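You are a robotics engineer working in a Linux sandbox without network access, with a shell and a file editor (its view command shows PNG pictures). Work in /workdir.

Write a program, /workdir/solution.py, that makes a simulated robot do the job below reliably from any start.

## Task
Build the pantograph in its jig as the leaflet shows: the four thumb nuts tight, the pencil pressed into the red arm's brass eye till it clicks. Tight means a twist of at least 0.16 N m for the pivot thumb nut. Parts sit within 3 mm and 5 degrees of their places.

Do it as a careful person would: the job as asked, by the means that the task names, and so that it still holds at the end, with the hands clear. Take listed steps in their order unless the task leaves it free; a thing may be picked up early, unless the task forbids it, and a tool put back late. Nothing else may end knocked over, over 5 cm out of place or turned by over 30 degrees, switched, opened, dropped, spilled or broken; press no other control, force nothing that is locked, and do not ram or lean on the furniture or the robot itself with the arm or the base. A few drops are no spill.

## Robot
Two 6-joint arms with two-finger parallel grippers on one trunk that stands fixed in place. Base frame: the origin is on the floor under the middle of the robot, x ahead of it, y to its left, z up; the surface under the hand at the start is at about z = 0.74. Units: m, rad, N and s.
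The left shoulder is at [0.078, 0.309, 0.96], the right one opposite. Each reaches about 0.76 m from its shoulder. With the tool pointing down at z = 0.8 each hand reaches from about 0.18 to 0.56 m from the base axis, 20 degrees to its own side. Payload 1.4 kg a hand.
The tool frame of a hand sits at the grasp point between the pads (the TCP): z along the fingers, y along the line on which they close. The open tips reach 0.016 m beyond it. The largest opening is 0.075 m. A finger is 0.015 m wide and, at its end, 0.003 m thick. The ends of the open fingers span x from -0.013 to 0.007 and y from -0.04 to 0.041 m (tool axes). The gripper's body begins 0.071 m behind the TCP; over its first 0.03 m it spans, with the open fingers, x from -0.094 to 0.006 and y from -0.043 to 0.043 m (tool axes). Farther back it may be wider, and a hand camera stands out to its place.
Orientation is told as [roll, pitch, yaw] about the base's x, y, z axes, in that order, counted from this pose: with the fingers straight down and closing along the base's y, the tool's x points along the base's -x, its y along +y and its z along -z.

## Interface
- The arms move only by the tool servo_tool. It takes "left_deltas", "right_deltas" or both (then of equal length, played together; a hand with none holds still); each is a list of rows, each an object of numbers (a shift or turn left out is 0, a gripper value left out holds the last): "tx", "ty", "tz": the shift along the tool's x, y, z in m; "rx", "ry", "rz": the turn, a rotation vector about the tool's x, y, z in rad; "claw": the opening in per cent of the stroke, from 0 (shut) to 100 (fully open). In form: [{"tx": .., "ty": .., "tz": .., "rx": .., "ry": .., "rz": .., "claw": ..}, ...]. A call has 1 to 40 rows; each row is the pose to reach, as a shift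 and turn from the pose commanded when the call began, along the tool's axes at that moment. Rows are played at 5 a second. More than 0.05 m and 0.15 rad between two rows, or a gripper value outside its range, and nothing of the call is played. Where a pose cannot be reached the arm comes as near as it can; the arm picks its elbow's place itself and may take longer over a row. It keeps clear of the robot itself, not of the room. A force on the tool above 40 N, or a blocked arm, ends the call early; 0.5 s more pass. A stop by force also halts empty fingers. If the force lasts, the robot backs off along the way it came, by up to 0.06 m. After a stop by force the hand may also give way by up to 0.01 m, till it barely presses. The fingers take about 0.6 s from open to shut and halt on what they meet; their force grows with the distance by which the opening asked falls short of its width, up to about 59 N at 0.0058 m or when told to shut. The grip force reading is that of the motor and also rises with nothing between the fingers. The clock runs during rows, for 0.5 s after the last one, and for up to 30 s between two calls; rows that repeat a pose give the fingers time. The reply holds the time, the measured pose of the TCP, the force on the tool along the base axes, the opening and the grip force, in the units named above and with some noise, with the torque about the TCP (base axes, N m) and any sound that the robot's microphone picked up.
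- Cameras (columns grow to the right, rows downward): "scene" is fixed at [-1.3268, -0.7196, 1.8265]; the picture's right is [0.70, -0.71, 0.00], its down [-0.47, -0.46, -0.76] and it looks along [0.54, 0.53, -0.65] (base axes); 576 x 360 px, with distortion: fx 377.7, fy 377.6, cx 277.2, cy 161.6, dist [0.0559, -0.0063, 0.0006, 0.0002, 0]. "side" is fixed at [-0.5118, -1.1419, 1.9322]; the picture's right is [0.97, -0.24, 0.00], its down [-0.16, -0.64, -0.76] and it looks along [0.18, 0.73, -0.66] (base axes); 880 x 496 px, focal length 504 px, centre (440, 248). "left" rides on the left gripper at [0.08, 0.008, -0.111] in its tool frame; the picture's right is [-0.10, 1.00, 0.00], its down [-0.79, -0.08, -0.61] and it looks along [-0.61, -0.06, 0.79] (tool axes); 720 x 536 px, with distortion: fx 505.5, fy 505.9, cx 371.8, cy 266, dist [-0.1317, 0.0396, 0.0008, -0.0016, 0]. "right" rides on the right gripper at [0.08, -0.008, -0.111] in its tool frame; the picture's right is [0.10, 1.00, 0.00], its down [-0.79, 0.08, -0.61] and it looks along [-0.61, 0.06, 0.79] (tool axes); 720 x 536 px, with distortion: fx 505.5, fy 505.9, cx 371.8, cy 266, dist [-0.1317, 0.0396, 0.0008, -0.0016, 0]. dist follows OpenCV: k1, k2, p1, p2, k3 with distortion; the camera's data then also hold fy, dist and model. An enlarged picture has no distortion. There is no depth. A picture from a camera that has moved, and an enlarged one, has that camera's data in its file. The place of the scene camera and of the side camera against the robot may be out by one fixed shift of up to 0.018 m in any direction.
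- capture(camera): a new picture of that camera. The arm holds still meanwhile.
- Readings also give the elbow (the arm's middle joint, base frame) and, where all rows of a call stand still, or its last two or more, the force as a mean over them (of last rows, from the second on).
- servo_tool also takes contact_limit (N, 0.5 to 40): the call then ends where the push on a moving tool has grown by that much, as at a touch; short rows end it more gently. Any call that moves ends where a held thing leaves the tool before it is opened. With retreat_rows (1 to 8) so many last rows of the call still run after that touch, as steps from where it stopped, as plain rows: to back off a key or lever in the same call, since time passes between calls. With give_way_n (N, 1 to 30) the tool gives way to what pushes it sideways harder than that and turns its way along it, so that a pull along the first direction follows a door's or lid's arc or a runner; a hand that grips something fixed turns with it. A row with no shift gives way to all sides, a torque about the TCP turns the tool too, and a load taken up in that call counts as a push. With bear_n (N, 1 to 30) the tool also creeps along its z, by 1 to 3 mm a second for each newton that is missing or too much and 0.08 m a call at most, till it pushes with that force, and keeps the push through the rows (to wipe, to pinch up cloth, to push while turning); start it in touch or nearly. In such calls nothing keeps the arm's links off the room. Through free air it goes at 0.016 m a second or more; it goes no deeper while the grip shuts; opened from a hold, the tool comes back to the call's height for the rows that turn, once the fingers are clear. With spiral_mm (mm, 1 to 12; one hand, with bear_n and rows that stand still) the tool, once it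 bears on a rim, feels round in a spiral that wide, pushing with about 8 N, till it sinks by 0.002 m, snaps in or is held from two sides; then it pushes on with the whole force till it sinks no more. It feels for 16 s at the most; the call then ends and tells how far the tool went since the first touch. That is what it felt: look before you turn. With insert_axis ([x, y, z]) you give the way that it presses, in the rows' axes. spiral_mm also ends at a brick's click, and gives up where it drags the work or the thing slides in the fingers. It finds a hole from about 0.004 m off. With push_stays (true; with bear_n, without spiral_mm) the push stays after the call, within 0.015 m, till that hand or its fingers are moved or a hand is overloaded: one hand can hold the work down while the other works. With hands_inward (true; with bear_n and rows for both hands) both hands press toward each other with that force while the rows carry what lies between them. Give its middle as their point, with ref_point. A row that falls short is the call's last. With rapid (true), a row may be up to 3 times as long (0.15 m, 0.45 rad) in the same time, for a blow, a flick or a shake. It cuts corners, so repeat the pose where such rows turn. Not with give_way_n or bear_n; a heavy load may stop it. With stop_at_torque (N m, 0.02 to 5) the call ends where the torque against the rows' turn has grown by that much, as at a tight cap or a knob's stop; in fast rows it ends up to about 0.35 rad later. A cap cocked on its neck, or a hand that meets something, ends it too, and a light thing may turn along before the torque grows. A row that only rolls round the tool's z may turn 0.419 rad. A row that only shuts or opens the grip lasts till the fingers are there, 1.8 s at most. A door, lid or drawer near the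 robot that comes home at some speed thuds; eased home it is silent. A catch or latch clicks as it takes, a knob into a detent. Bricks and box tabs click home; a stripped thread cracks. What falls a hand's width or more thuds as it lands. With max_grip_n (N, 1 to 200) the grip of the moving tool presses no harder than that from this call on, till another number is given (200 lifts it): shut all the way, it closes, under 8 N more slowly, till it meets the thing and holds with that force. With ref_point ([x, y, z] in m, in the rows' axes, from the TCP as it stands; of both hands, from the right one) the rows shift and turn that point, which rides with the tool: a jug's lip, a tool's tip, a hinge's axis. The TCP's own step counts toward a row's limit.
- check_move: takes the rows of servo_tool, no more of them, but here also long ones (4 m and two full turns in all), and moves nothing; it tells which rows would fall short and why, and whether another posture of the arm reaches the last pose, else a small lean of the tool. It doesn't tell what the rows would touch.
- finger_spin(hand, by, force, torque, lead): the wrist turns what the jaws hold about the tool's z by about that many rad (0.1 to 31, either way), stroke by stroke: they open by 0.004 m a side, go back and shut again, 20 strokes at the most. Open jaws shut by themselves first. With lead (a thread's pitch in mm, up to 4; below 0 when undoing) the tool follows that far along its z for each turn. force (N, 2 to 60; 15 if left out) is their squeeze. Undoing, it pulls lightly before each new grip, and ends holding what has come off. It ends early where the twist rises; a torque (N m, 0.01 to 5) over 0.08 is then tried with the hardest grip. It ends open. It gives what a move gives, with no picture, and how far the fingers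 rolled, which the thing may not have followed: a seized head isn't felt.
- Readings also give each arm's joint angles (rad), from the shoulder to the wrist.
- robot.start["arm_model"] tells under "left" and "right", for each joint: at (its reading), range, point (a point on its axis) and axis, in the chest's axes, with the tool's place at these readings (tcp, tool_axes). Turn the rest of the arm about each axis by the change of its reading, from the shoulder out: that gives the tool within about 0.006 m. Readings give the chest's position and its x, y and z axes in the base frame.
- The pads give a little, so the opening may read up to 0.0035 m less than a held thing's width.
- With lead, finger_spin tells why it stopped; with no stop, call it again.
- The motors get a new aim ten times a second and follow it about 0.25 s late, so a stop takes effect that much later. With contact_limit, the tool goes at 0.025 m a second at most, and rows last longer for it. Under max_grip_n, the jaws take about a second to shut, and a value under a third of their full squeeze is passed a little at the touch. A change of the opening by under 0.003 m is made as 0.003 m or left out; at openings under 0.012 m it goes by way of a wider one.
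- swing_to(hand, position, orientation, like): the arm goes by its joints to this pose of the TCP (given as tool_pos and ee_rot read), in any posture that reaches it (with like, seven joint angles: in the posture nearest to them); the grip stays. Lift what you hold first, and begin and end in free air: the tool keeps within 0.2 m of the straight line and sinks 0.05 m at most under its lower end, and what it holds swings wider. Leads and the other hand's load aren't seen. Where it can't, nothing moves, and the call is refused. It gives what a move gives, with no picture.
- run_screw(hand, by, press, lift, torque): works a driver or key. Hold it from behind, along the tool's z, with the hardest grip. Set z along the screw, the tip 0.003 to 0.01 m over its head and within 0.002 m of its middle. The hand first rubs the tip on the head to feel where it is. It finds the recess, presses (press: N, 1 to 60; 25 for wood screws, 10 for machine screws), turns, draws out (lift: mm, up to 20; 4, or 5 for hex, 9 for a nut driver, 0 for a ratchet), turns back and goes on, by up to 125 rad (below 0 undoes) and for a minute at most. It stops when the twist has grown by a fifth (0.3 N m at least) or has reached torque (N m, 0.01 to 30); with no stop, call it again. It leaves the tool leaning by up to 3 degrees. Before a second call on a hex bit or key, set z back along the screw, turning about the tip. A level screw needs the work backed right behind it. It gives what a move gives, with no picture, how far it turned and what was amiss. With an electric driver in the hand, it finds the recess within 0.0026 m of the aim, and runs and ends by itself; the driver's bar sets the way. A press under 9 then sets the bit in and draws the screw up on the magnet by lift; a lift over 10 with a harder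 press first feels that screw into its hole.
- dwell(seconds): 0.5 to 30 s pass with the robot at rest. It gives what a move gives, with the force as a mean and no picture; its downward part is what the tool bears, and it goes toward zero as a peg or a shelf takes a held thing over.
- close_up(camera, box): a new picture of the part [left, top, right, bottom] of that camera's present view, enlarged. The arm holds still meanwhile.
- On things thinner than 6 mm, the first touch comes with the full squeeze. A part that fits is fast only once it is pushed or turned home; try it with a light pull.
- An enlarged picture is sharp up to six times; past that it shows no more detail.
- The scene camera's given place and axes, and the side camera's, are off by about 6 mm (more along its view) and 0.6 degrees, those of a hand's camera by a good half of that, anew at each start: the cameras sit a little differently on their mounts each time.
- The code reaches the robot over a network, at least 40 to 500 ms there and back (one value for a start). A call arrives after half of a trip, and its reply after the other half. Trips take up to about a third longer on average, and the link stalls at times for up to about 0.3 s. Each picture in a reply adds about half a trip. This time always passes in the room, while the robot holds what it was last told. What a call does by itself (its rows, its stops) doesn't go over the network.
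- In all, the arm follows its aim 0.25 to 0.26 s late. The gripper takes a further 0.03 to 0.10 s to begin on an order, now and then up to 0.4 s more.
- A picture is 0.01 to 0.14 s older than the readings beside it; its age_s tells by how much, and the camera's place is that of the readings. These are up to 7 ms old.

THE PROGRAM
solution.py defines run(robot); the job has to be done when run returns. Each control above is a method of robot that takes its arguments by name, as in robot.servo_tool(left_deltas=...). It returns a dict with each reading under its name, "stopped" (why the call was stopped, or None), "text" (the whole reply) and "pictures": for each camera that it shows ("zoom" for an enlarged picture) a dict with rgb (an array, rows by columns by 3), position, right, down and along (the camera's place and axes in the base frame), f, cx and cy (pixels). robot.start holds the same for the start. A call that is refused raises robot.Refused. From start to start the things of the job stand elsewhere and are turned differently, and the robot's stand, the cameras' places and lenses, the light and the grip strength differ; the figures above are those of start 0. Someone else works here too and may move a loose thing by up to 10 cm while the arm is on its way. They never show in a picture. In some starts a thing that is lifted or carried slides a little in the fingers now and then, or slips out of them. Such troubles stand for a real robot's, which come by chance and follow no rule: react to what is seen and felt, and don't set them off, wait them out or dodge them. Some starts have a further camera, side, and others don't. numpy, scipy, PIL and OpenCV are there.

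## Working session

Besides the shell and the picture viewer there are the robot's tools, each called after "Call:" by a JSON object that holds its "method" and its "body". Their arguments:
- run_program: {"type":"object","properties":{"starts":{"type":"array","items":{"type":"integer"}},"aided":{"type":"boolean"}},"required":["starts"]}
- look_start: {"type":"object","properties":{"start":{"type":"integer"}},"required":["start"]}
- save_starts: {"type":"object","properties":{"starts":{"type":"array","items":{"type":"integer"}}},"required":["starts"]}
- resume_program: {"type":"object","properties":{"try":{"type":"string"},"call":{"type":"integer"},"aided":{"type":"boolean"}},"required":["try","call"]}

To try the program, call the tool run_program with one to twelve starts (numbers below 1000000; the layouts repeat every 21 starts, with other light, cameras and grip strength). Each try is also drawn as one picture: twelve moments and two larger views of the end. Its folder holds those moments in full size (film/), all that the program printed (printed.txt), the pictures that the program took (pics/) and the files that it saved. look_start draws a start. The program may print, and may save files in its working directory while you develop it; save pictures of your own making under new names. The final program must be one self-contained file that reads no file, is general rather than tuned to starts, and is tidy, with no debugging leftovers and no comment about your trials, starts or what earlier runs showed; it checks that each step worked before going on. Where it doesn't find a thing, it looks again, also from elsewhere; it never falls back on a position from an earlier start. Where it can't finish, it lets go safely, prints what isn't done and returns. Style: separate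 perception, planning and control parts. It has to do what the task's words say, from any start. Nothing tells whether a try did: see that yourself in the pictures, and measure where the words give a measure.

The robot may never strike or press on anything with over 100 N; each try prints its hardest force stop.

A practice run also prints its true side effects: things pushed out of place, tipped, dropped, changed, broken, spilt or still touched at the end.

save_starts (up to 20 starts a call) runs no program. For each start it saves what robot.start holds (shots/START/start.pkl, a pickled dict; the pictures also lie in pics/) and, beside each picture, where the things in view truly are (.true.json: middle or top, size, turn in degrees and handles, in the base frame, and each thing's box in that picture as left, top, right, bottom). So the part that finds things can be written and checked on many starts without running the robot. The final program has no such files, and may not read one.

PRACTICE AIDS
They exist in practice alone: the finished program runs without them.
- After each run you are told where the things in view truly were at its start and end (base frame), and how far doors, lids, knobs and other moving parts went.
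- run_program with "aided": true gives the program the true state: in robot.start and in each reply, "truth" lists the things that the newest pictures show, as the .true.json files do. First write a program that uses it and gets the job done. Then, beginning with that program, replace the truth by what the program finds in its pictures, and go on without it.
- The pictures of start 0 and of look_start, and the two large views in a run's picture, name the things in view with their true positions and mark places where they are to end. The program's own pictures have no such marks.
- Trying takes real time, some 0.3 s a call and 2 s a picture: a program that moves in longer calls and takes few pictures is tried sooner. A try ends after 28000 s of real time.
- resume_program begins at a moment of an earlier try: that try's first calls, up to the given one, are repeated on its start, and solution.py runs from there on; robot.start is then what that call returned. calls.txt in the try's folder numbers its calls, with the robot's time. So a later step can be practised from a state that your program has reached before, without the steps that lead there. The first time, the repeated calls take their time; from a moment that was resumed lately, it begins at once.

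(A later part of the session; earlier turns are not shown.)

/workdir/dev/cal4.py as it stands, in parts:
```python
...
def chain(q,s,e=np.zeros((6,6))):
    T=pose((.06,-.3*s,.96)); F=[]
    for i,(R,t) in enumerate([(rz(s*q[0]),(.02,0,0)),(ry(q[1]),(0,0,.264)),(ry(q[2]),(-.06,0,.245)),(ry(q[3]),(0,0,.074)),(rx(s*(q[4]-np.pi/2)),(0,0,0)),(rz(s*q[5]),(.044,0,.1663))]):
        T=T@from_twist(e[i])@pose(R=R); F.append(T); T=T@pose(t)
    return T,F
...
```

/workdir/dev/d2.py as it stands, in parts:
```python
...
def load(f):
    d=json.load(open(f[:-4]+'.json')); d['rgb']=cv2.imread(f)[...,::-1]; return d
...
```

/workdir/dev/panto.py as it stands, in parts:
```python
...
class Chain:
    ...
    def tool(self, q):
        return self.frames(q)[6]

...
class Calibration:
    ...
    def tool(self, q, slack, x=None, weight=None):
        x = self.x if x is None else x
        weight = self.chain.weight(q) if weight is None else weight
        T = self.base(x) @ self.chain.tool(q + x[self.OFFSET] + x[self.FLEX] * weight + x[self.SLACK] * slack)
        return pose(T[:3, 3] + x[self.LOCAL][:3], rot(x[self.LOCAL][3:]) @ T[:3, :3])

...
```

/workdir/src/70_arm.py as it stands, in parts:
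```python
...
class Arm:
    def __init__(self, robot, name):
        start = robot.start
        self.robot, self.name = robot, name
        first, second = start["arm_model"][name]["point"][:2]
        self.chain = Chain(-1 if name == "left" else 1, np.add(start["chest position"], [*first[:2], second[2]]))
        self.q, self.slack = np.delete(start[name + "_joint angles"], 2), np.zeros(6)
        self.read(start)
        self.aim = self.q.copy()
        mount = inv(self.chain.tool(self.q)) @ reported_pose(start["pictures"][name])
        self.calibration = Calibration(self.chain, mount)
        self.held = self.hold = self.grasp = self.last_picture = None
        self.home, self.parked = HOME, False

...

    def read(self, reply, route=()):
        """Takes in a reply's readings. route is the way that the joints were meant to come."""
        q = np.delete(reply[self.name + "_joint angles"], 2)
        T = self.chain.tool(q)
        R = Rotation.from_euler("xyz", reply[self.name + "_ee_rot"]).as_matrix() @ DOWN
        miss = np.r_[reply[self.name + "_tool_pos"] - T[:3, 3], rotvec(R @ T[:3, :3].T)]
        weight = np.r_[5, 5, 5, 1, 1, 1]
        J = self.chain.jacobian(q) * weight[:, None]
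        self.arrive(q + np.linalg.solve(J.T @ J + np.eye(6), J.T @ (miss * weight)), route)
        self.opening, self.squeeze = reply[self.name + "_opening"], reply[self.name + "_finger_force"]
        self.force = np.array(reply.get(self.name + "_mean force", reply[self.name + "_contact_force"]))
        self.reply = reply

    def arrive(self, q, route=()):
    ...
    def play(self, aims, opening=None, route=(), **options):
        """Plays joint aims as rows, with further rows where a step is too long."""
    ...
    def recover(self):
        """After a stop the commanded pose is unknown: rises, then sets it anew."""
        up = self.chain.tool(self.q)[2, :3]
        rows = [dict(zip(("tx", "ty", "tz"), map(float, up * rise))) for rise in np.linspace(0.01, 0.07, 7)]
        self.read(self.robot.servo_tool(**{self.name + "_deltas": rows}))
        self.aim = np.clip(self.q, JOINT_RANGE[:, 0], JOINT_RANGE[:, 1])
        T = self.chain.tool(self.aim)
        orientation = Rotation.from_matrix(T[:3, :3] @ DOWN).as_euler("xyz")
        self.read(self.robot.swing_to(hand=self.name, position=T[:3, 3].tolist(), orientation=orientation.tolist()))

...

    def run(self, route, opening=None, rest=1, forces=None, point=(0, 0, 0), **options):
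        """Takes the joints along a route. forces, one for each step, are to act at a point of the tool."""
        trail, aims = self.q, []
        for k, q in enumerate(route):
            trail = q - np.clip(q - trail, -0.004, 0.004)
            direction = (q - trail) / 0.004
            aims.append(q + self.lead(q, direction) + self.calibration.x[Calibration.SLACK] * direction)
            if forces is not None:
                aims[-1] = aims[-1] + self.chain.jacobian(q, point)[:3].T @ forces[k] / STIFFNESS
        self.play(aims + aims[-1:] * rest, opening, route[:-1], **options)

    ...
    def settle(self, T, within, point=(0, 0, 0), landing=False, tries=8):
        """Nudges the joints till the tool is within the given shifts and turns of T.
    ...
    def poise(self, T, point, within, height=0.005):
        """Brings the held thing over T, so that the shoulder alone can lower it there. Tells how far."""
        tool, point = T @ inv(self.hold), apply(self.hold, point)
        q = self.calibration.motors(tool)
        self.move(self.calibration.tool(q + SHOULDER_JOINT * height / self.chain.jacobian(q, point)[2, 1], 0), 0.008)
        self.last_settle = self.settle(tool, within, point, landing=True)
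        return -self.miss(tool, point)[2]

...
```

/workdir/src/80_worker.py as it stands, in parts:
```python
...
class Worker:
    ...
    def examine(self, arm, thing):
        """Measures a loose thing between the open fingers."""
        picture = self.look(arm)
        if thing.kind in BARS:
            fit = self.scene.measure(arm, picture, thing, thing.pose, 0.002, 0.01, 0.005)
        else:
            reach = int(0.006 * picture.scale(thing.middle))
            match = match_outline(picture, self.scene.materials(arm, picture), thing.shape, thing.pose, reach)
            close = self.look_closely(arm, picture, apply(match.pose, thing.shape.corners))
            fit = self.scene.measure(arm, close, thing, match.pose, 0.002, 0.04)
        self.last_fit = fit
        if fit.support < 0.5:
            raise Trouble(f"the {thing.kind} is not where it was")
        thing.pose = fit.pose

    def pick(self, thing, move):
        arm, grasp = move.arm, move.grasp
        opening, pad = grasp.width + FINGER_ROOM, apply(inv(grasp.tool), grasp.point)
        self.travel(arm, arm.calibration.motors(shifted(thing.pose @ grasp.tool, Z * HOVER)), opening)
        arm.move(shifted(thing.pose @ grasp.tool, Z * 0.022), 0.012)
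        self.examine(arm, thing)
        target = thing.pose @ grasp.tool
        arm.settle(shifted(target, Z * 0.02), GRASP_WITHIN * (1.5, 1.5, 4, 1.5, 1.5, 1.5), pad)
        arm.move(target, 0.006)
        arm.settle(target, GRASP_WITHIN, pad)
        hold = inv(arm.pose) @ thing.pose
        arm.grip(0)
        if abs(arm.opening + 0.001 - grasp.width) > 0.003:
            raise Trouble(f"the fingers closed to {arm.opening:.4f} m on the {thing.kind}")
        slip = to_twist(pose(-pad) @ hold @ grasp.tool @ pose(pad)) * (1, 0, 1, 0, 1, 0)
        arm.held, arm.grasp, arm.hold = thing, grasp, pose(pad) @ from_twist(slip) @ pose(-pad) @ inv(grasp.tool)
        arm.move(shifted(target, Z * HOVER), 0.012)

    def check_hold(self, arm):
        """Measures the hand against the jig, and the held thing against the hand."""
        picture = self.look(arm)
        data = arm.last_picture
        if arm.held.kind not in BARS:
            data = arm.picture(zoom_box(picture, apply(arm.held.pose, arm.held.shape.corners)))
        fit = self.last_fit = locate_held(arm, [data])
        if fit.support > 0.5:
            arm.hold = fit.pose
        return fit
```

```bash
cd /workdir; cat src/64_planner.py src/85_skills.py; cat solution.py; cat dev/dbg.py
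```

```text
# ----------------------------------------------------------------------------
# Planning: which hand takes a part, how, and by which way
# ----------------------------------------------------------------------------

Move = namedtuple("Move", "cost arm grasp goal final")
Strokes = namedtuple("Strokes", "cost arm lean first last")
HOVER = 0.045
FINGER_ROOM = 0.012


def posture_cost(arm, tools):
    """How awkward tool poses are for an arm; infinite where they are out of reach."""
    q = arm.calibration.motors(tools)
    room = joint_room(q)
    lean = np.arccos(np.clip(-tools[:, 2, 2], -1, 1))
    cost = 0.8 * lean ** 2 + 0.15 * q[:, 5] ** 2 + 2 * np.clip(1 - room / 0.12, 0, 1) + np.clip(1.2 - q[:, 2], 0, 1) ** 2 * 2
    return np.where(room > 0, cost, np.inf)


def holding_costs(arm, terrain, kind, poses):
    """The cost of each grasp on a part at each pose, at its best symmetry, and that symmetry."""
    grasps, symmetries = grasps_of(kind), symmetries_of(kind)
    tools = np.array(poses)[:, None, None] @ symmetries @ np.array([grasp.tool for grasp in grasps])[:, None]
    costs = np.full(tools.shape[:3], np.inf)
    fit = (abs(tools[..., 2, 1]) < 0.2) & (tools[..., 2, 2] < -0.3)
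    raised = tools[fit].copy()
    raised[:, 2, 3] += HOVER
    costs[fit] = posture_cost(arm, tools[fit]) + 0.3 * posture_cost(arm, raised)
    widths = np.array([grasp.width for grasp in grasps])[:, None]
    for width in np.unique(widths):
        chosen = np.isfinite(costs) & (widths == width)
        if chosen.any():
            costs[chosen] += terrain.crowding(tools[chosen], width + FINGER_ROOM)
    return costs.min(2), costs.argmin(2)


def relay_poses(scene, terrain, kind):
    """Places on the jig, or on the arms that lie in it, where a part can be put down to be taken anew."""
    shape, poses = SHAPES[kind], []
    if kind in BARS:
        turns, spots = [rz(np.pi + a) for a in np.radians([-40, -20, 0, 12, 24, 36])], (0.07, 0.107, 0.14)
        spots = itertools.product(spots, np.arange(-0.12, 0.121, 0.015))
    else:
        lying = kind in POSTS + ("pencil",)
        turns = [rz(a) @ ry(np.pi / 2) for a in np.arange(12) * np.pi / 6] if lying else [np.eye(3)]
        spots = itertools.product((0.025, 0.107, 0.19), (-0.15, -0.075, 0, 0.075, 0.15))
    for (x, y), R in itertools.product(spots, turns):
        T = scene.jig @ pose(np.array([x, y, 0]) - R @ shape.middle * (1, 1, 0), R)
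        points = apply(T, shape.skin)
        points[:, 2] -= points[:, 2].min()
        rise = -terrain.over(points * (1, 1, 0))
        floor = rise[:, 3].max()
        bearing = points[rise[:, 0] > floor - 0.0015]
        if kind in BARS:
            along = (bearing - apply(T, shape.middle)) @ T[:3, 0]
            steady = len(along) and min(along.max(), -along.min()) > 0.035 and floor < TABLE + SHOULDER + ARM_THICKNESS + 0.002
        else:
            sockets = np.linalg.norm(points[:, None, :2] - apply(scene.jig, list(SEAT.values()))[:, :2], axis=2)
            steady = len(bearing) == len(points) and sockets.min() > 0.025 and floor < scene.jig[2, 3] + 0.002
        if steady:
            poses.append(shifted(T, Z * (floor - apply(T, shape.corners)[:, 2].min())))
    return poses


def plan_move(scene, arms, thing, goal, goal_cost=None, shunned=()):
    """The first move of the cheapest way to bring a thing to its goal, with up to two relays, or None."""
    terrain = Terrain(scene, thing)
    grasps, symmetries = grasps_of(thing.kind), symmetries_of(thing.kind)
    base = np.array([2 + grasp.cost for grasp in grasps])
    for relays in (False, True):
        poses = [terrain.rested(thing.shape, thing.pose), goal] + (relay_poses(scene, terrain, thing.kind) if relays else [])
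        costs, turns = map(np.array, zip(*(holding_costs(arm, terrain, thing.kind, poses) for arm in arms)))
        if goal_cost:
            costs[:, 1] += [goal_cost(arm) for arm in arms]
        for arm, grasp in shunned:
            costs[arms.index(arm), 0] += [3 * (angle_between(g.tool[:3, 2], grasp.tool[:3, 2]) < 0.3) for g in grasps]
        left = np.where(np.arange(len(poses)) == 1, 0, np.inf)
        for _ in range(2):
            onward = (costs + left[:, None]).min(1)
            left = np.minimum(left, (costs + onward[:, None] + base + 1).min((0, 2)))
            left[0] = np.inf
        total = costs[:, :1] + costs + left[:, None] + base
        a, p, g = np.unravel_index(total.argmin(), total.shape)
        if total[a, p, g] < (np.inf if relays else 8):
            first, second = symmetries[turns[a, 0, g]], symmetries[turns[a, p, g]]
            grasp = grasps[g]._replace(tool=first @ grasps[g].tool, point=apply(first, grasps[g].point))
            return Move(total[a, p, g], arms[a], grasp, poses[p] @ second @ inv(first), p == 1)
    return None


def wheel_tool(middle, lean, yaw):
    """The tool's pose with the pads beside a nut's wheel."""
    R = tool_turn(yaw, lean)
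    return pose(middle - R @ pad_point(lean, 0.006), R)


def plan_strokes(scene, arms, nut, middle):
    """The arm, the lean and the yaws between which a nut on its stud is best turned, or None."""
    terrain, yaws, options = Terrain(scene, nut), np.arange(2.6, -2.6, -0.05), []
    for arm, lean in itertools.product(arms, LEANS[LEANS > -0.2]):
        tools = np.array([wheel_tool(middle, lean, yaw) for yaw in yaws])
        costs = posture_cost(arm, tools)
        reached = np.isfinite(costs)
        if reached.any():
            costs[reached] += terrain.crowding(tools[reached], NUT_WIDTH + FINGER_ROOM)
        for count in (4, 6, 8, 10, 13, 16, 20, 25, 30, 36):
            windows = np.lib.stride_tricks.sliding_window_view(costs, count + 1)
            totals = 0.5 * (windows.max(1) + windows.mean(1)) + 60 / count
            best = totals.argmin()
            options.append(Strokes(totals[best], arm, lean, yaws[best], yaws[best + count]))
    best = min(options, key=lambda option: option.cost)
    return best if np.isfinite(best.cost) else None


def transit(arm, terrain, goal, opening):
    """A route to the goal's joint angles on which the hand and its load pass over everything."""
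    points = np.vstack(hand_points(opening) + ((apply(arm.hold, arm.held.shape.skin),) if arm.held else ()))
    speed = arm.chain.jacobian((arm.q + goal) / 2) @ (goal - arm.q)
    count = int(max(norm(speed[:3]) / 0.03, norm(speed[3:]) / 0.1, abs(goal - arm.q).max() / 0.12)) + 1
    route = np.linspace(arm.q, goal, count + 1)
    tools = np.array([arm.calibration.tool(q, 0) for q in route])
    room = np.array([terrain.over(apply(T, points))[:, -1].min() for T in tools])
    if count > 1:
        lift = np.clip(0.025 - room, 0, 0.3)
        lift = np.max(lift[:, None] - 0.015 * abs(np.arange(count + 1) - np.arange(count + 1)[:, None]), 0)
        route = [q if rise <= 0 else np.clip(arm.calibration.motors(shifted(T, Z * rise)), *JOINT_RANGE.T)
                 for q, T, rise in zip(route, tools, lift)]
    return list(route) + [goal]


def view_pose(arm, terrain, point, distance, yaws=None):
    """Joint angles from which the hand's camera looks well down on a point, or None."""
    azimuth = heading(point - arm.chain.shoulder)
    sight = arm.calibration.mount[:3, 3] + distance * unit(arm.calibration.mount[:3, :3] @ (0, -0.2, 1))
    yaws = azimuth + np.linspace(-1.2, 1.2, 9) if yaws is None else yaws
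    turns = [tool_turn(yaw, lean) for yaw in yaws for lean in np.linspace(-0.3, 1, 14)]
    tools = np.array([pose(point - R @ sight, R) for R in turns])
    costs = posture_cost(arm, tools) + 1.5 * (tools[:, 2, :3] @ unit(sight - arm.calibration.mount[:3, 3]) + 1)
    costs += terrain.crowding(tools, STROKE) if terrain else np.where(tools[:, 2, 3] > TABLE + 0.16, 0, np.inf)
    return arm.calibration.motors(tools[costs.argmin()]) if np.isfinite(costs.min()) else None
class Fitter(Worker):
    def carry(self, arm, goal, height):
        self.travel(arm, arm.calibration.motors(shifted(goal, Z * height) @ inv(arm.hold)))
        return self.check_hold(arm)

    def let_go(self, arm):
        thing, arm.held = arm.held, None
        thing.pose = arm.pose @ arm.hold
        arm.grip(arm.grasp.width + FINGER_ROOM)
        arm.move(shifted(arm.pose, Z * HOVER), 0.012)

    def lay_down(self, arm, goal):
        arm.work([(shifted(goal, Z * 0.008), 0 * Z, 4), (shifted(goal, -Z * 0.002), 0 * Z, 4)], arm.held.shape.middle)

    def plug(self, arm, seat, signs):
        """Dips one corner of a square peg into its socket, pushes it into the socket's corner, and rights it."""
        block = arm.held.shape.pieces[0]
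        low = block.centre + block.half * (*signs, -1)
        toward = unit(seat[:3, :3] @ (*signs, 0))
        depth = self.scene.jig[2, 3] - apply(seat, low)[2]
        tilted = turned(seat, np.cross(Z, toward) * 0.08, apply(seat, low))
        over = shifted(tilted, Z * (depth - 0.0015) - toward * 0.001)
        arm.move(shifted(over, Z * 0.016) @ inv(arm.hold))
        self.look(arm)
        drop = arm.poise(over, low, np.array([0.5, 0.5, 1, 30, 30, 10]) / 1000)
        arm.work([(None, -Z * 1.5, 2), (None, toward * 4 - Z * 1.5, 2), (None, toward * 4 - Z * 2, 2),
                  (shifted(seat, Z * (depth - 0.006)), toward * 2 - Z * 3, 7), (seat, -Z * 5, 3)], low, drop + 0.001)
        return (arm.pose @ arm.hold)[2, 3] - seat[2, 3]

    def thread(self, arm, goal, studs):
        """Lowers an arm's holes over their studs."""
        tips = apply(self.scene.jig, [SEAT[stud] + Z * (SEATED + STUD_TOP) for stud in studs[-2:]])
        over = shifted(goal, Z * (tips[0, 2] - goal[2, 3]))
        holes = apply(inv(over), tips)
        arm.move(shifted(over, Z * 0.01) @ inv(arm.hold))
        self.check_hold(arm)
        drop = arm.poise(over, holes.mean(0), np.array([0.5, 0.5, 1, 15, 15, 6]) / 1000)
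        self.note('poised', holes, tips)
        arm.work([], holes.mean(0), drop + 0.003)
        self.note('landed', holes, tips)
        arm.move(shifted(goal, Z * 0.001) @ inv(arm.hold), 0.003)
        self.note('down', holes, tips)
        return (apply(arm.pose @ arm.hold, holes)[:, 2] - goal[2, 3]).max()
exec(open('/workdir/dev/h.py').read())
def run(robot):
    spy,w=restore(robot,'/workdir/runs/029_start1/ck_s20.pkl'); S=w.scene; ims=[]
    arm=w.arms[0]
    try:
        base=apply(S.jig,SEAT['tracer']+Z*TOP); lean=0.0; pad=pad_point(lean,0.006)
        def tool(yaw,h): R=tool_turn(yaw,lean); return pose(base+Z*(h+0.009)-R@pad,R)
        def nut():
            arm.picture((240,240,520,450))
            return [(x['centre'],x['yaw'],x['tilt']) for x in spy.truth if 'nut' in x['name'] and norm(np.array(x['centre'])-base)<0.04]
        def arc(a,b,h): return [arm.calibration.motors(tool(y,h)) for y in np.linspace(a,b,int(abs(a-b)/0.13)+2)[1:]]
        lo=heading(arm.pose[:3,1])-np.pi/2; hi=lo+1.8; h=0.001; cracked=False
        for rep in range(3):
            arm.grip(0.038); arm.run(arc(lo,hi,h)); arm.settle(tool(hi,h),GRASP_WITHIN*0.7,pad); arm.grip(0)
            for k in range(1,13):
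                y=hi-0.15*k; route=arc(y+0.15,y,h); arm.run(route,forces=[-1*Z]*len(route),point=pad)
                d=np.sign(route[-1]-route[-2]); tau=STIFFNESS*(arm.aim-arm.q-arm.lead(arm.q,d))
                m=mm(arm.miss(tool(y,h),pad)); r=arm.reply
                print(rep,k,round(np.degrees(0.15*k)),m[[0,1,2,5]],'tau',tau.round(2).tolist(),'ft',r['right_ft_torque'][2],r['right_contact_force'],arm.opening,nut(),extra(r))
                if abs(tau[5])>2.2 or 'crack' in r['text']: cracked=True; break
            lo=y
            if cracked: break
    except Exception:
        traceback.print_exc(file=sys.stdout)
    savelog(spy)
import pickle, json, glob, time, sys, os
np.set_printoptions(precision=1,suppress=True,linewidth=170)
def draw(pic,items,name=None,k=1,mask=True,crop=None):
    im=pic.rgb[...,::-1].copy()
    if mask:
        c,_=cv2.findContours(pic.hidden,cv2.RETR_LIST,cv2.CHAIN_APPROX_NONE); cv2.drawContours(im,c,-1,(255,0,255),1)
    im=cv2.resize(im,None,fx=k,fy=k,interpolation=cv2.INTER_CUBIC)
    for pts,col in items:
        for u,v in (pic.project(pts)+.5)*k-.5:
            if abs(u)<9000 and abs(v)<9000: cv2.circle(im,(int(u*16),int(v*16)),16,col,-1,cv2.LINE_AA,4)
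    if crop is not None:
        u,v=(pic.project(crop[0])*k).astype(int); w=crop[1]; im=np.pad(im,((w,w),(w,w),(0,0))); u=np.clip(u,0,im.shape[1]-2*w); v=np.clip(v,0,im.shape[0]-2*w); im=im[v:v+2*w,u:u+2*w]
    im=im[::-1,::-1].copy()
    if name: cv2.imwrite(name,im)
    return im
def shown(pic,shape,T): return apply(T,shape.edges(apply(inv(T),pic.eye)).point)
def montage(ims,n,name):
    h=max(i.shape[0] for i in ims); w=max(i.shape[1] for i in ims)
    ims=[np.pad(i,((0,h-i.shape[0]),(0,w-i.shape[1]),(0,0))) for i in ims]
    while len(ims)%n: ims.append(ims[0]*0)
    cv2.imwrite(name,np.vstack([np.hstack(ims[i:i+n]) for i in range(0,len(ims),n)]))
def truth(s):
    seen=[]
    for f in glob.glob(f'/workdir/shots/{s}/pics/*.true.json'):
        for x in json.load(open(f))['things']:
            if not any(x['centre']==y['centre'] and x['name']==y['name'] for y in seen): seen.append(x)
    return seen
```

```bash
cd /workdir; ls runs runs/030_start1 runs/030_start1/film; tail -c 2500 runs/030_start1/printed.txt; cat dev/lay.py; cat dev/s1.py
```

```text
runs:
003_start13
004_start2
005_start2
006_start2
007_start2
008_start0
008_start1
008_start10
008_start3
008_start4
008_start5
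008_start6
008_start7
008_start8
008_start9
009_start2
009_start3
009_start7
010_start2
010_start8
011_start1
011_start3
012_start1
013_start1
014_start1
015_start1
016_start1
017_start1
018_start1
019_start1
019_start7
020_start1
021_start1
022_start1
023_start1
024_start1
025_start1
026_start1
027_start1
028_start1
029_start1
030_start1

runs/030_start1:
calls.txt
film
film.png
log.pkl
pics
printed.txt
solution.py

runs/030_start1/film:
00_594s.png
01_627s.png
02_627s.png
03_661s.png
04_697s.png
05_735s.png
06_735s.png
07_775s.png
08_816s.png
09_859s.png
10_859s.png
11_873s.png
5] 0.0243 [([0.342, 0.03, 0.793], -89.0, 1)] 
1 8 69 [  1.1   0.6   0.8 -80.4] tau [-0.65, 0.38, 0.01, -0.03, -0.21, 0.72] ft 0.63 [3.7, 3.3, 0.4] 0.0247 [([0.342, 0.03, 0.793], -94.0, 1)] 
1 9 77 [ -0.1   0.    0.6 -54.8] tau [-0.38, 0.75, -0.57, 0.09, -0.21, 0.5] ft 0.45 [4.1, 2.6, 0.5] 0.0247 [([0.342, 0.03, 0.793], -94.0, 1)] 
1 10 86 [ -1.7   0.1   0.5 -40.6] tau [-0.06, 0.55, -0.1, 0.1, -0.2, 0.4] ft 0.35 [4.0, 4.3, 0.5] 0.0243 [([0.342, 0.03, 0.793], -94.0, 0)] 
1 11 95 [ -2.1   0.3   0.4 -79. ] tau [-0.23, 0.77, -0.46, 0.17, -0.21, 0.76] ft 0.75 [5.1, 3.3, 0.9] 0.0243 [([0.342, 0.03, 0.793], -95.0, 1)] 
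1 12 103 [ -0.4   0.5   0.3 -71.3] tau [-0.31, 0.78, -0.49, 0.13, -0.28, 0.67] ft 0.61 [3.1, 2.7, 0.4] 0.0247 [([0.342, 0.03, 0.793], -95.0, 1)] 
2 1 9 [  0.6   1.2   1.7 -78. ] tau [-0.66, 0.38, -0.46, -0.07, -0.09, 0.71] ft 0.72 [-2.4, -4.0, 0.8] 0.0247 [([0.343, 0.03, 0.793], -95.0, 0)] 
2 2 17 [  1.1  -0.7   1.5 -58.3] tau [-0.67, 0.85, -1.17, 0.04, -0.31, 0.5] ft 0.51 [-3.6, -4.1, 0.7] 0.0247 [([0.343, 0.03, 0.793], -96.0, 0)] 
2 3 26 [  0.4  -0.8   1.4 -38.1] tau [-0.45, 0.69, -0.79, 0.07, -0.17, 0.33] ft 0.3 [-3.7, -3.4, -0.3] 0.0243 [([0.343, 0.03, 0.793], -96.0, 0)] 
2 4 34 [  0.   -1.1   1.5 -72.4] tau [-0.66, 1.01, -1.32, 0.13, -0.18, 0.64] ft 0.64 [-3.2, -4.3, 0.7] 0.0239 [([0.343, 0.03, 0.793], -97.0, 0)] 
2 5 43 [ -0.1  -0.7   1.3 -78. ] tau [-0.65, 0.46, -0.53, 0.05, -0.14, 0.7] ft 0.63 [-3.4, -4.6, 0.0] 0.0247 [([0.342, 0.03, 0.793], -97.0, 0)] 
2 6 52 [ -0.    0.3   0.9 -50.9] tau [-0.37, 0.86, -0.93, 0.32, -0.18, 0.46] ft 0.4 [3.6, 4.3, -1.3] 0.0247 [([0.343, 0.03, 0.793], -98.0, 0)] 
2 7 60 [ -0.7  -0.5   0.9 -47.9] tau [-0.34, 0.52, -0.21, 0.23, -0.21, 0.44] ft 0.37 [3.8, 2.9, -1.6] 0.0243 [([0.342, 0.03, 0.793], -98.0, 0)] 
2 8 69 [ -1.6  -0.8   1.  -84.3] tau [-0.53, 0.68, -0.46, 0.22, -0.19, 0.78] ft 0.74 [4.4, 5.3, 0.7] 0.0243 [([0.342, 0.03, 0.793], -98.0, 1)] 
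2 9 77 [ -2.   -0.6   0.9 -72.5] tau [-0.34, 0.07, 0.74, 0.1, -0.23, 0.68] ft 0.6 [3.6, 3.9, 0.7] 0.0247 [([0.342, 0.03, 0.793], -99.0, 1)] 
2 10 86 [ -2.1  -0.3   1.  -45.4] tau [-0.1, 0.06, 0.68, 0.02, -0.19, 0.44] ft 0.35 [4.2, 3.8, 0.8] 0.0247 [([0.342, 0.03, 0.793], -99.0, 1)] 
2 11 95 [ -2.4   0.4   1.  -52.5] tau [0.01, 0.73, -0.58, 0.17, -0.21, 0.53] ft 0.5 [4.2, 3.2, 1.2] 0.0239 [([0.342, 0.03, 0.793], -99.0, 1)] 
2 12 103 [ -2.    0.6   1.  -88.1] tau [-0.27, 0.65, -0.35, 0.19, -0.23, 0.86] ft 0.71 [4.8, 3.5, 0.5] 0.0243 [([0.342, 0.03, 0.793], -100.0, 1)] 
import json,pickle,numpy as np
for s in range(21):
    T={}
    import glob
    seen=[]
    for f in glob.glob(f'shots/{s}/pics/*.true.json'):
        for x in json.load(open(f))['things']:
            if not any(x['centre']==y['centre'] and x['name']==y['name'] for y in seen): seen.append(x)
    g=lambda n:' '.join(f"({x['centre'][0]*100:.0f},{x['centre'][1]*100:.0f}"+(f" L{x['yaw']:.0f}" if x['tilt']>3 else '')+')' for x in seen if x['name']==n)
    a=[x for x in seen if x['name']=='anchor arm'][0]
    print(s,'P',g('pivot post'),'T',g('tracer post'),'A',g('anchor block'),'N',g('pivot thumb nut'),'pen',g('pantograph pencil'),'Y',g('anchor arm'),a['yaw'])
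exec(open('/workdir/dev/h.py').read())
n,w=pickle.load(open('/workdir/runs/023_start1/ck_upper_link.pkl','rb')); S=w.scene
for a in w.arms: print(a.name,mm(a.calibration.x[:6]),mm(a.calibration.x[18:24])); a.calibration=Calibration(a.chain,a.calibration.mount)
S.things=[t for t in S.things if t.seat]; J0=S.jig.copy(); rel=[inv(J0)@t.pose for t in S.things]; base=list(S.things)
for x,y in((0.342,0.03),(0.39,0),(0.42,0),(0.442,0),(0.442,0.05),(0.452,0)):
    S.jig=pose((x,y,0.76)); S.things=list(base)
    for t,r in zip(base,rel): t.pose=S.jig@r
    out=[]
    for step in LEAFLET[4]:
        nut=Thing('thumb nut',S.jig@step.place); nut.seat=step.name; S.things.append(nut); t0=time.time()
        p=plan_strokes(S,w.arms,nut,apply(nut.pose,Z*WHEEL))
        out.append(f'{step.name}: '+(f'{p.arm.name[0]} c{p.cost:.1f} L{np.degrees(p.lean):.0f} {np.degrees(p.first):.0f}..{np.degrees(p.last):.0f}' if p else 'None'))
    print(x,y,out,round(time.time()-t0,1))
```

View /workdir/start0/pics/000_side.png

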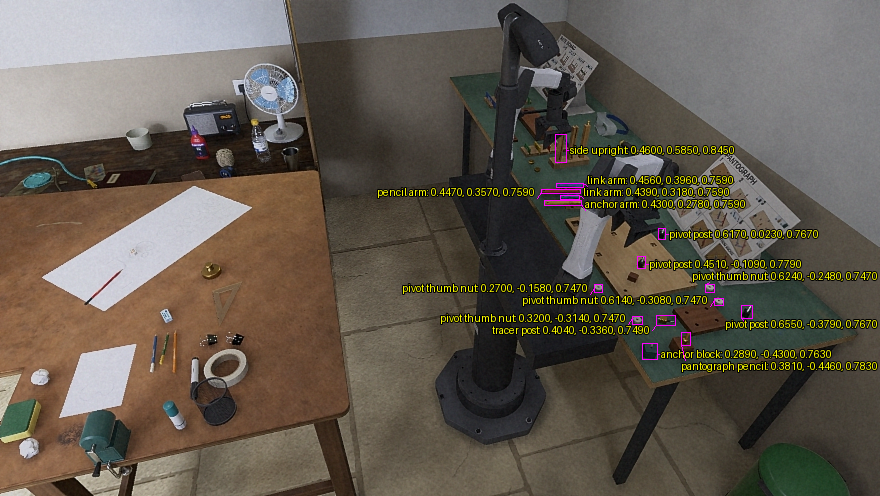

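```bash
cd /workdir; python dev/lay.py; cat runs/028_start1/solution.py; cat runs/023_start1/solution.py
```

```text
0 P (66,-38) (45,-11 L30) (62,2) T (40,-34 L-14) A (29,-43) N (62,-25) (61,-31) (32,-31) (27,-16) pen (38,-45) Y (43,28) 168.0
1 P (66,-7) (40,-28) (64,-43) T (33,-35 L130) A (62,-21) N (37,-33) (30,-42) (51,-21) (73,-31) pen (46,-43) Y (41,33) 166.0
2 P (76,-7) (65,-7) (59,-12) T (42,-20 L96) A (40,-28) N (34,5) (68,-26) (35,-16) (34,-4) pen (49,-32) Y (47,42) 156.0
3 P (41,-38) (72,-29) (38,-33 L-22) T (44,-25 L122) A (33,14) N (43,-19) (42,-28) (35,-25) (62,-37) pen (48,-35) Y (44,36) 180.0
4 P (72,-39) (58,-26) (45,-27) T (75,-22 L-165) A (81,-27) N (74,-44) (45,-48) (49,-33) (37,-6) pen (43,-41) Y (56,26) 179.0
5 P (28,-41) (40,-29) (42,-33) T (54,-24 L91) A (35,-32) N (29,-33) (27,-7) (44,-47) (66,-29) pen (52,-47) Y (55,26) -166.0
6 P (70,-7) (74,-4 L62) (42,-25) T (63,-21 L74) A (74,-34) N (59,-38) (40,-43) (39,-19) (37,-31) pen (52,-40) Y (56,30) 180.0
7 P (36,-39) (36,-30) (68,-27) T (69,-36 L-59) A (49,-45) N (30,-37) (31,-28) (61,-44) (40,-28) pen (42,-45) Y (39,28) 167.0
8 P (39,-13) (44,-24) (75,10) T (48,-27 L35) A (38,-1) N (71,-11) (75,-30) (40,-20) pen (60,-31) Y (47,42) 156.0
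9 P (61,-38) (41,-36) (60,-27) T (63,-10 L140) A (68,-41) N (36,-33) (54,-27) (50,-45) (30,-29) pen (35,-42) Y (56,25) 176.0
10 P (78,-37) (52,-22) (42,-37) T (70,4 L-76) A (34,-30) N (67,-15) (37,-38) (34,-14) (35,-25) pen (42,-28) Y (52,32) -165.0
11 P (64,-31) (55,-30) (61,-35) T (40,-41 L107) A (38,-34) N (65,-11) (31,-42) (66,-46) (45,-31) pen (41,-52) Y (46,21) -165.0
12 P (77,-31) (38,-32) (48,-48) T (45,-42 L22) A (33,-4) N (74,-24) (33,-36) (36,-27) (36,-45) pen (43,-48) Y (47,27) 169.0
13 P (30,21) (32,-3) (44,-2) T (62,13 L130) A (29,3) N (27,-5) (37,-3) (50,-1) (64,-4) pen (40,-10) Y (49,49) 180.0
14 P (57,-17 L-6) (65,-6) (47,-30) T (45,-21 L-156) A (65,-35) N (40,-31) (32,-18) (46,-18) (44,-36) pen (57,-37) Y (46,37) 155.0
15 P (59,-32) (52,-12) (43,-22) T (51,-16 L-19) A (38,2) N (62,-12) (39,-14) (38,-32) (47,-16) pen (50,-26) Y (49,42) -158.0
16 P (70,-23) (37,-28) (45,-20) T (49,-33 L33) A (33,3) N (43,-35) (35,-37) (36,-23) (56,-34) pen (44,-28) Y (55,40) -151.0
17 P (68,1) (63,38 L-85) (41,-10) T (29,10 L172) A (32,4) N (41,3) (45,8) (63,18) (52,-13) pen (33,-4) Y (39,63) -170.0
18 P (66,-33) (41,-20 L-7) (69,7) T (60,-18 L158) A (34,-3) N (38,-21) (42,-28) (50,-36) (47,-25) pen (56,-36) Y (50,38) 173.0
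19 P (48,-29 L143) (38,-41) (44,-32) T (44,-27 L-165) A (76,-30) N (36,-29) (35,-16) (35,-37) (46,-29) pen (45,-41) Y (40,29) 156.0
20 P (57,-44) (66,-36) (36,-41) T (31,-31 L-28) A (64,-22) N (52,-41) (46,-28) (54,-20) (32,-9) pen (46,-40) Y (50,30) 180.0
exec(open('/workdir/dev/h.py').read())
def run(robot):
    spy,w=restore(robot,'/workdir/runs/023_start1/ck_upper_link.pkl'); S=w.scene; ims=[]
    panto.LEANS=np.radians([0]); grasps_of.cache_clear()
    try:
        step=LEAFLET[4][3]
        m,t=get(w,step,ims); arm=m.arm; goal=m.goal
        checkpoint(w,'held_nut')
        over=shifted(goal,Z*0.012)
        def at(tag):
            T=arm.pose@arm.hold; print(tag,mm(T[:3,3]-over[:3,3]),mm(rotvec(T[:3,:3]@over[:3,:3].T)).round(),arm.opening,arm.force,arm.reply[arm.name+'_ft_torque'],[ (x['centre'],x['yaw'],x['tilt'],x['foot_top_z']) for x in spy.truth if 'nut' in x['name'] and norm(np.array(x['centre'])-goal[:3,3])<0.04])
        arm.move(shifted(over,Z*0.012)@inv(arm.hold)); fit=w.check_hold(arm); ims.append(heldpic(arm)); print(fit.support,mm(to_twist(arm.hold@m.grasp.tool)))
        drop=arm.poise(over,0*Z,np.r_[.5,.5,1,15,15,50]/1000); at('poised')
        arm.work([(None,-3*Z,3)],0*Z,drop+0.002); w.look(arm); at('landed')
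        checkpoint(w,'landed')
        for by in (1,2,3.14,6.28,6.28,12.5,12.5,25,25):
            r=spy.finger_spin(hand=arm.name,by=by,force=15,torque=0.25,lead=1.0); arm.read(r); print(extra(r),r['clock'])
            arm.picture((200,200,560,470)); ims.append(arm.last_picture['rgb'][::-1,::-1,::-1].copy()); at(f'spun {by}')
    except Exception:
        traceback.print_exc(file=sys.stdout)
    small([cv2.resize(i,(720,536)) for i in ims],4,'m.png',0.65); savelog(spy)
exec(open('/workdir/dev/h.py').read())
def trial(w,arm,goal,studs,ims,k):
    tips = apply(w.scene.jig, [SEAT[stud] + Z * (SEATED + STUD_TOP) for stud in studs[-2:]])
    over = shifted(goal, Z * (tips[0, 2] - goal[2, 3])); holes = apply(inv(over), tips)
    def at(): return mm((apply(arm.pose@arm.hold,holes)-tips)@goal[:3,:3]).tolist()
    arm.move(shifted(over, Z * 0.012) @ inv(arm.hold))
    fit=w.check_hold(arm); j=arm.calibration.last_fix
    if k==0:
        ims.append(heldpic(arm)); pic=w.scene.view(arm,arm.last_picture)
        for h in holes:
            arm.picture(zoom_box(pic,apply(arm.held.pose,h+box_corners((-.008,-.008,0),(.008,.008,.006))))); ims.append(heldpic(arm))
    drop = arm.poise(over, holes.mean(0), np.array([0.5, 0.5, 1, 15, 15, 6]) / 1000)
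    arm.work([], holes.mean(0), drop + 0.003); a=at()
    arm.move(shifted(over, -Z * 0.011) @ inv(arm.hold), 0.003)
    print(k,'hold',mm(to_twist(arm.hold@arm.grasp.tool)),round(fit.support,2),j.count,'landed',a,'down',at())
    return (apply(arm.pose@arm.hold,holes)-tips)[:,2].max()<-0.006
def run(robot):
    spy,w=restore(robot,'/workdir/runs/021_start1/ck_lower_link.pkl'); S=w.scene; ims=[]
    try:
        for step in LEAFLET[3]:
                m,t=get(w,step,ims); arm=m.arm
                checkpoint(w,'held_'+step.name.replace(' ','_'))
                for k in range(9):
                    ok=trial(w,arm,m.goal,step.studs,ims,k)
                    if ok and k>=4: break
                    arm.move(shifted(arm.pose,Z*0.022),0.004)
                arm.move(shifted(m.goal, Z * 0.001) @ inv(arm.hold), 0.003)
                w.let_go(arm); t.pose=m.goal; t.seat=step.name
                w.look(arm); ims.append(seenpic(w,arm,t))
                print('  truth',tr(spy,step.kind,t.middle),'want',mm(apply(t.pose,t.shape.middle)))
                checkpoint(w,step.name.replace(' ','_'))
    except Exception:
        traceback.print_exc(file=sys.stdout)
    small(ims,4,'m.png',0.65); savelog(spy)
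```

```bash
cd /workdir; python - <<'EOF'
import re
def sub(path,a,b,n=1):
    s=open(path).read(); assert s.count(a)>=1,(path,a); open(path,'w').write(s.replace(a,b) if n==0 else s.replace(a,b,n))
p='src/70_arm.py'
sub(p,'''        self.force = np.array(reply.get(self.name + "_mean force", reply[self.name + "_contact_force"]))
        self.reply = reply
''','''        self.twist = reply[self.name + "_ft_torque"][2]
        self.clicked |= "click" in reply.get("text", "").lower()
''')
sub(p,'''        self.q, self.slack = np.delete(start[name + "_joint angles"], 2), np.zeros(6)
''','''        self.q, self.slack, self.clicked = np.delete(start[name + "_joint angles"], 2), np.zeros(6), False
''')
sub(p,'''    def read(self, reply, route=()):''','''    def spans(self, width):
        """Whether the shut fingers have something of this width between them."""
        return abs(self.opening + 0.001 - width) < 0.003

    def read(self, reply, route=()):''')
sub(p,'''        """After a stop the commanded pose is unknown: rises, then sets it anew."""
        up = self.chain.tool(self.q)[2, :3]
''','''        """After a stop the commanded pose is unknown: lets go of anything fixed, rises, and sets it anew."""
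        if self.held:
            self.held.pose = self.pose @ self.hold
        else:
            wider = float(100 * min(self.opening + FINGER_ROOM, STROKE) / STROKE)
            self.robot.servo_tool(**{self.name + "_deltas": [{"claw": wider}]})
        up = self.chain.tool(self.q)[2, :3]
''')
sub(p,'''    def run(self, route, opening=None, rest=1, forces=None, point=(0, 0, 0), **options):
        """Takes the joints along a route. forces, one for each step, are to act at a point of the tool."""
''','''    def run(self, route, opening=None, rest=1, forces=None, point=(0, 0, 0), fingers_first=False, **options):
        """Takes the joints along a route. forces, one for each step, are to act at a point of the tool."""
''')
sub(p,"self.play(aims + aims[-1:] * rest, opening, route[:-1], **options)","self.play([self.aim] * fingers_first + aims + aims[-1:] * rest, opening, route[:-1], **options)")
sub(p,"        self.last_settle = self.settle(","        self.settle(")
p='src/80_worker.py'
sub(p,"        self.last_fit = fit\n","")
sub(p,"fit = self.last_fit = locate_held","fit = locate_held")
sub(p,"if abs(arm.opening + 0.001 - grasp.width) > 0.003:","if not arm.spans(grasp.width):")
EOF
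grep -n "text" /dev/null; python - <<'EOF'
import pickle,glob
seen=set()
for f in glob.glob('/workdir/runs/*/log.pkl'):
    for e in pickle.load(open(f,'rb')):
        r=e[-1] if isinstance(e,(tuple,list)) else e
        if isinstance(r,dict) and 'text' in r:
            for l in r['text'].split('\n'):
                if not any(l.startswith(k) for k in('left_','right_','chest','clock','right joints','left joints')):
                    import re
                    k=re.sub(r'[-\d.]+','#',l)[:200]
                    if k not in seen: seen.add(k); print(f.split('/')[-2],l[:300])
EOF
```

```text
011_start3 taken
025_start1 4.02 times; it has an f, cx and cy of its own
014_start1 the right tool went since the first touch: [0.0003, 0.0006, -0.0004]
028_start1 fingers rolled: 0.995
028_start1 strokes: 1
028_start1 stopped: the arm has no room for the strokes
028_start1 stopped: the grip shut on nothing
028_start1 stopped: the jaws are shut, and hold nothing
026_start1 right hand out of reach, approached as far as the arm can: row 13 (row 13: the arm would meet the robot's body; short by 0.013 m and 0.052 rad)
026_start1 right hand out of reach, approached as far as the arm can: row 10 (row 10: joint 4 at its end (1 is at the shoulder); short by 0.005 m and 0.07 rad)
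016_start1 left hand out of reach, approached as far as the arm can: row 12 (row 12: the arm would meet the robot's body; short by 0.009 m and 0.035 rad)
```

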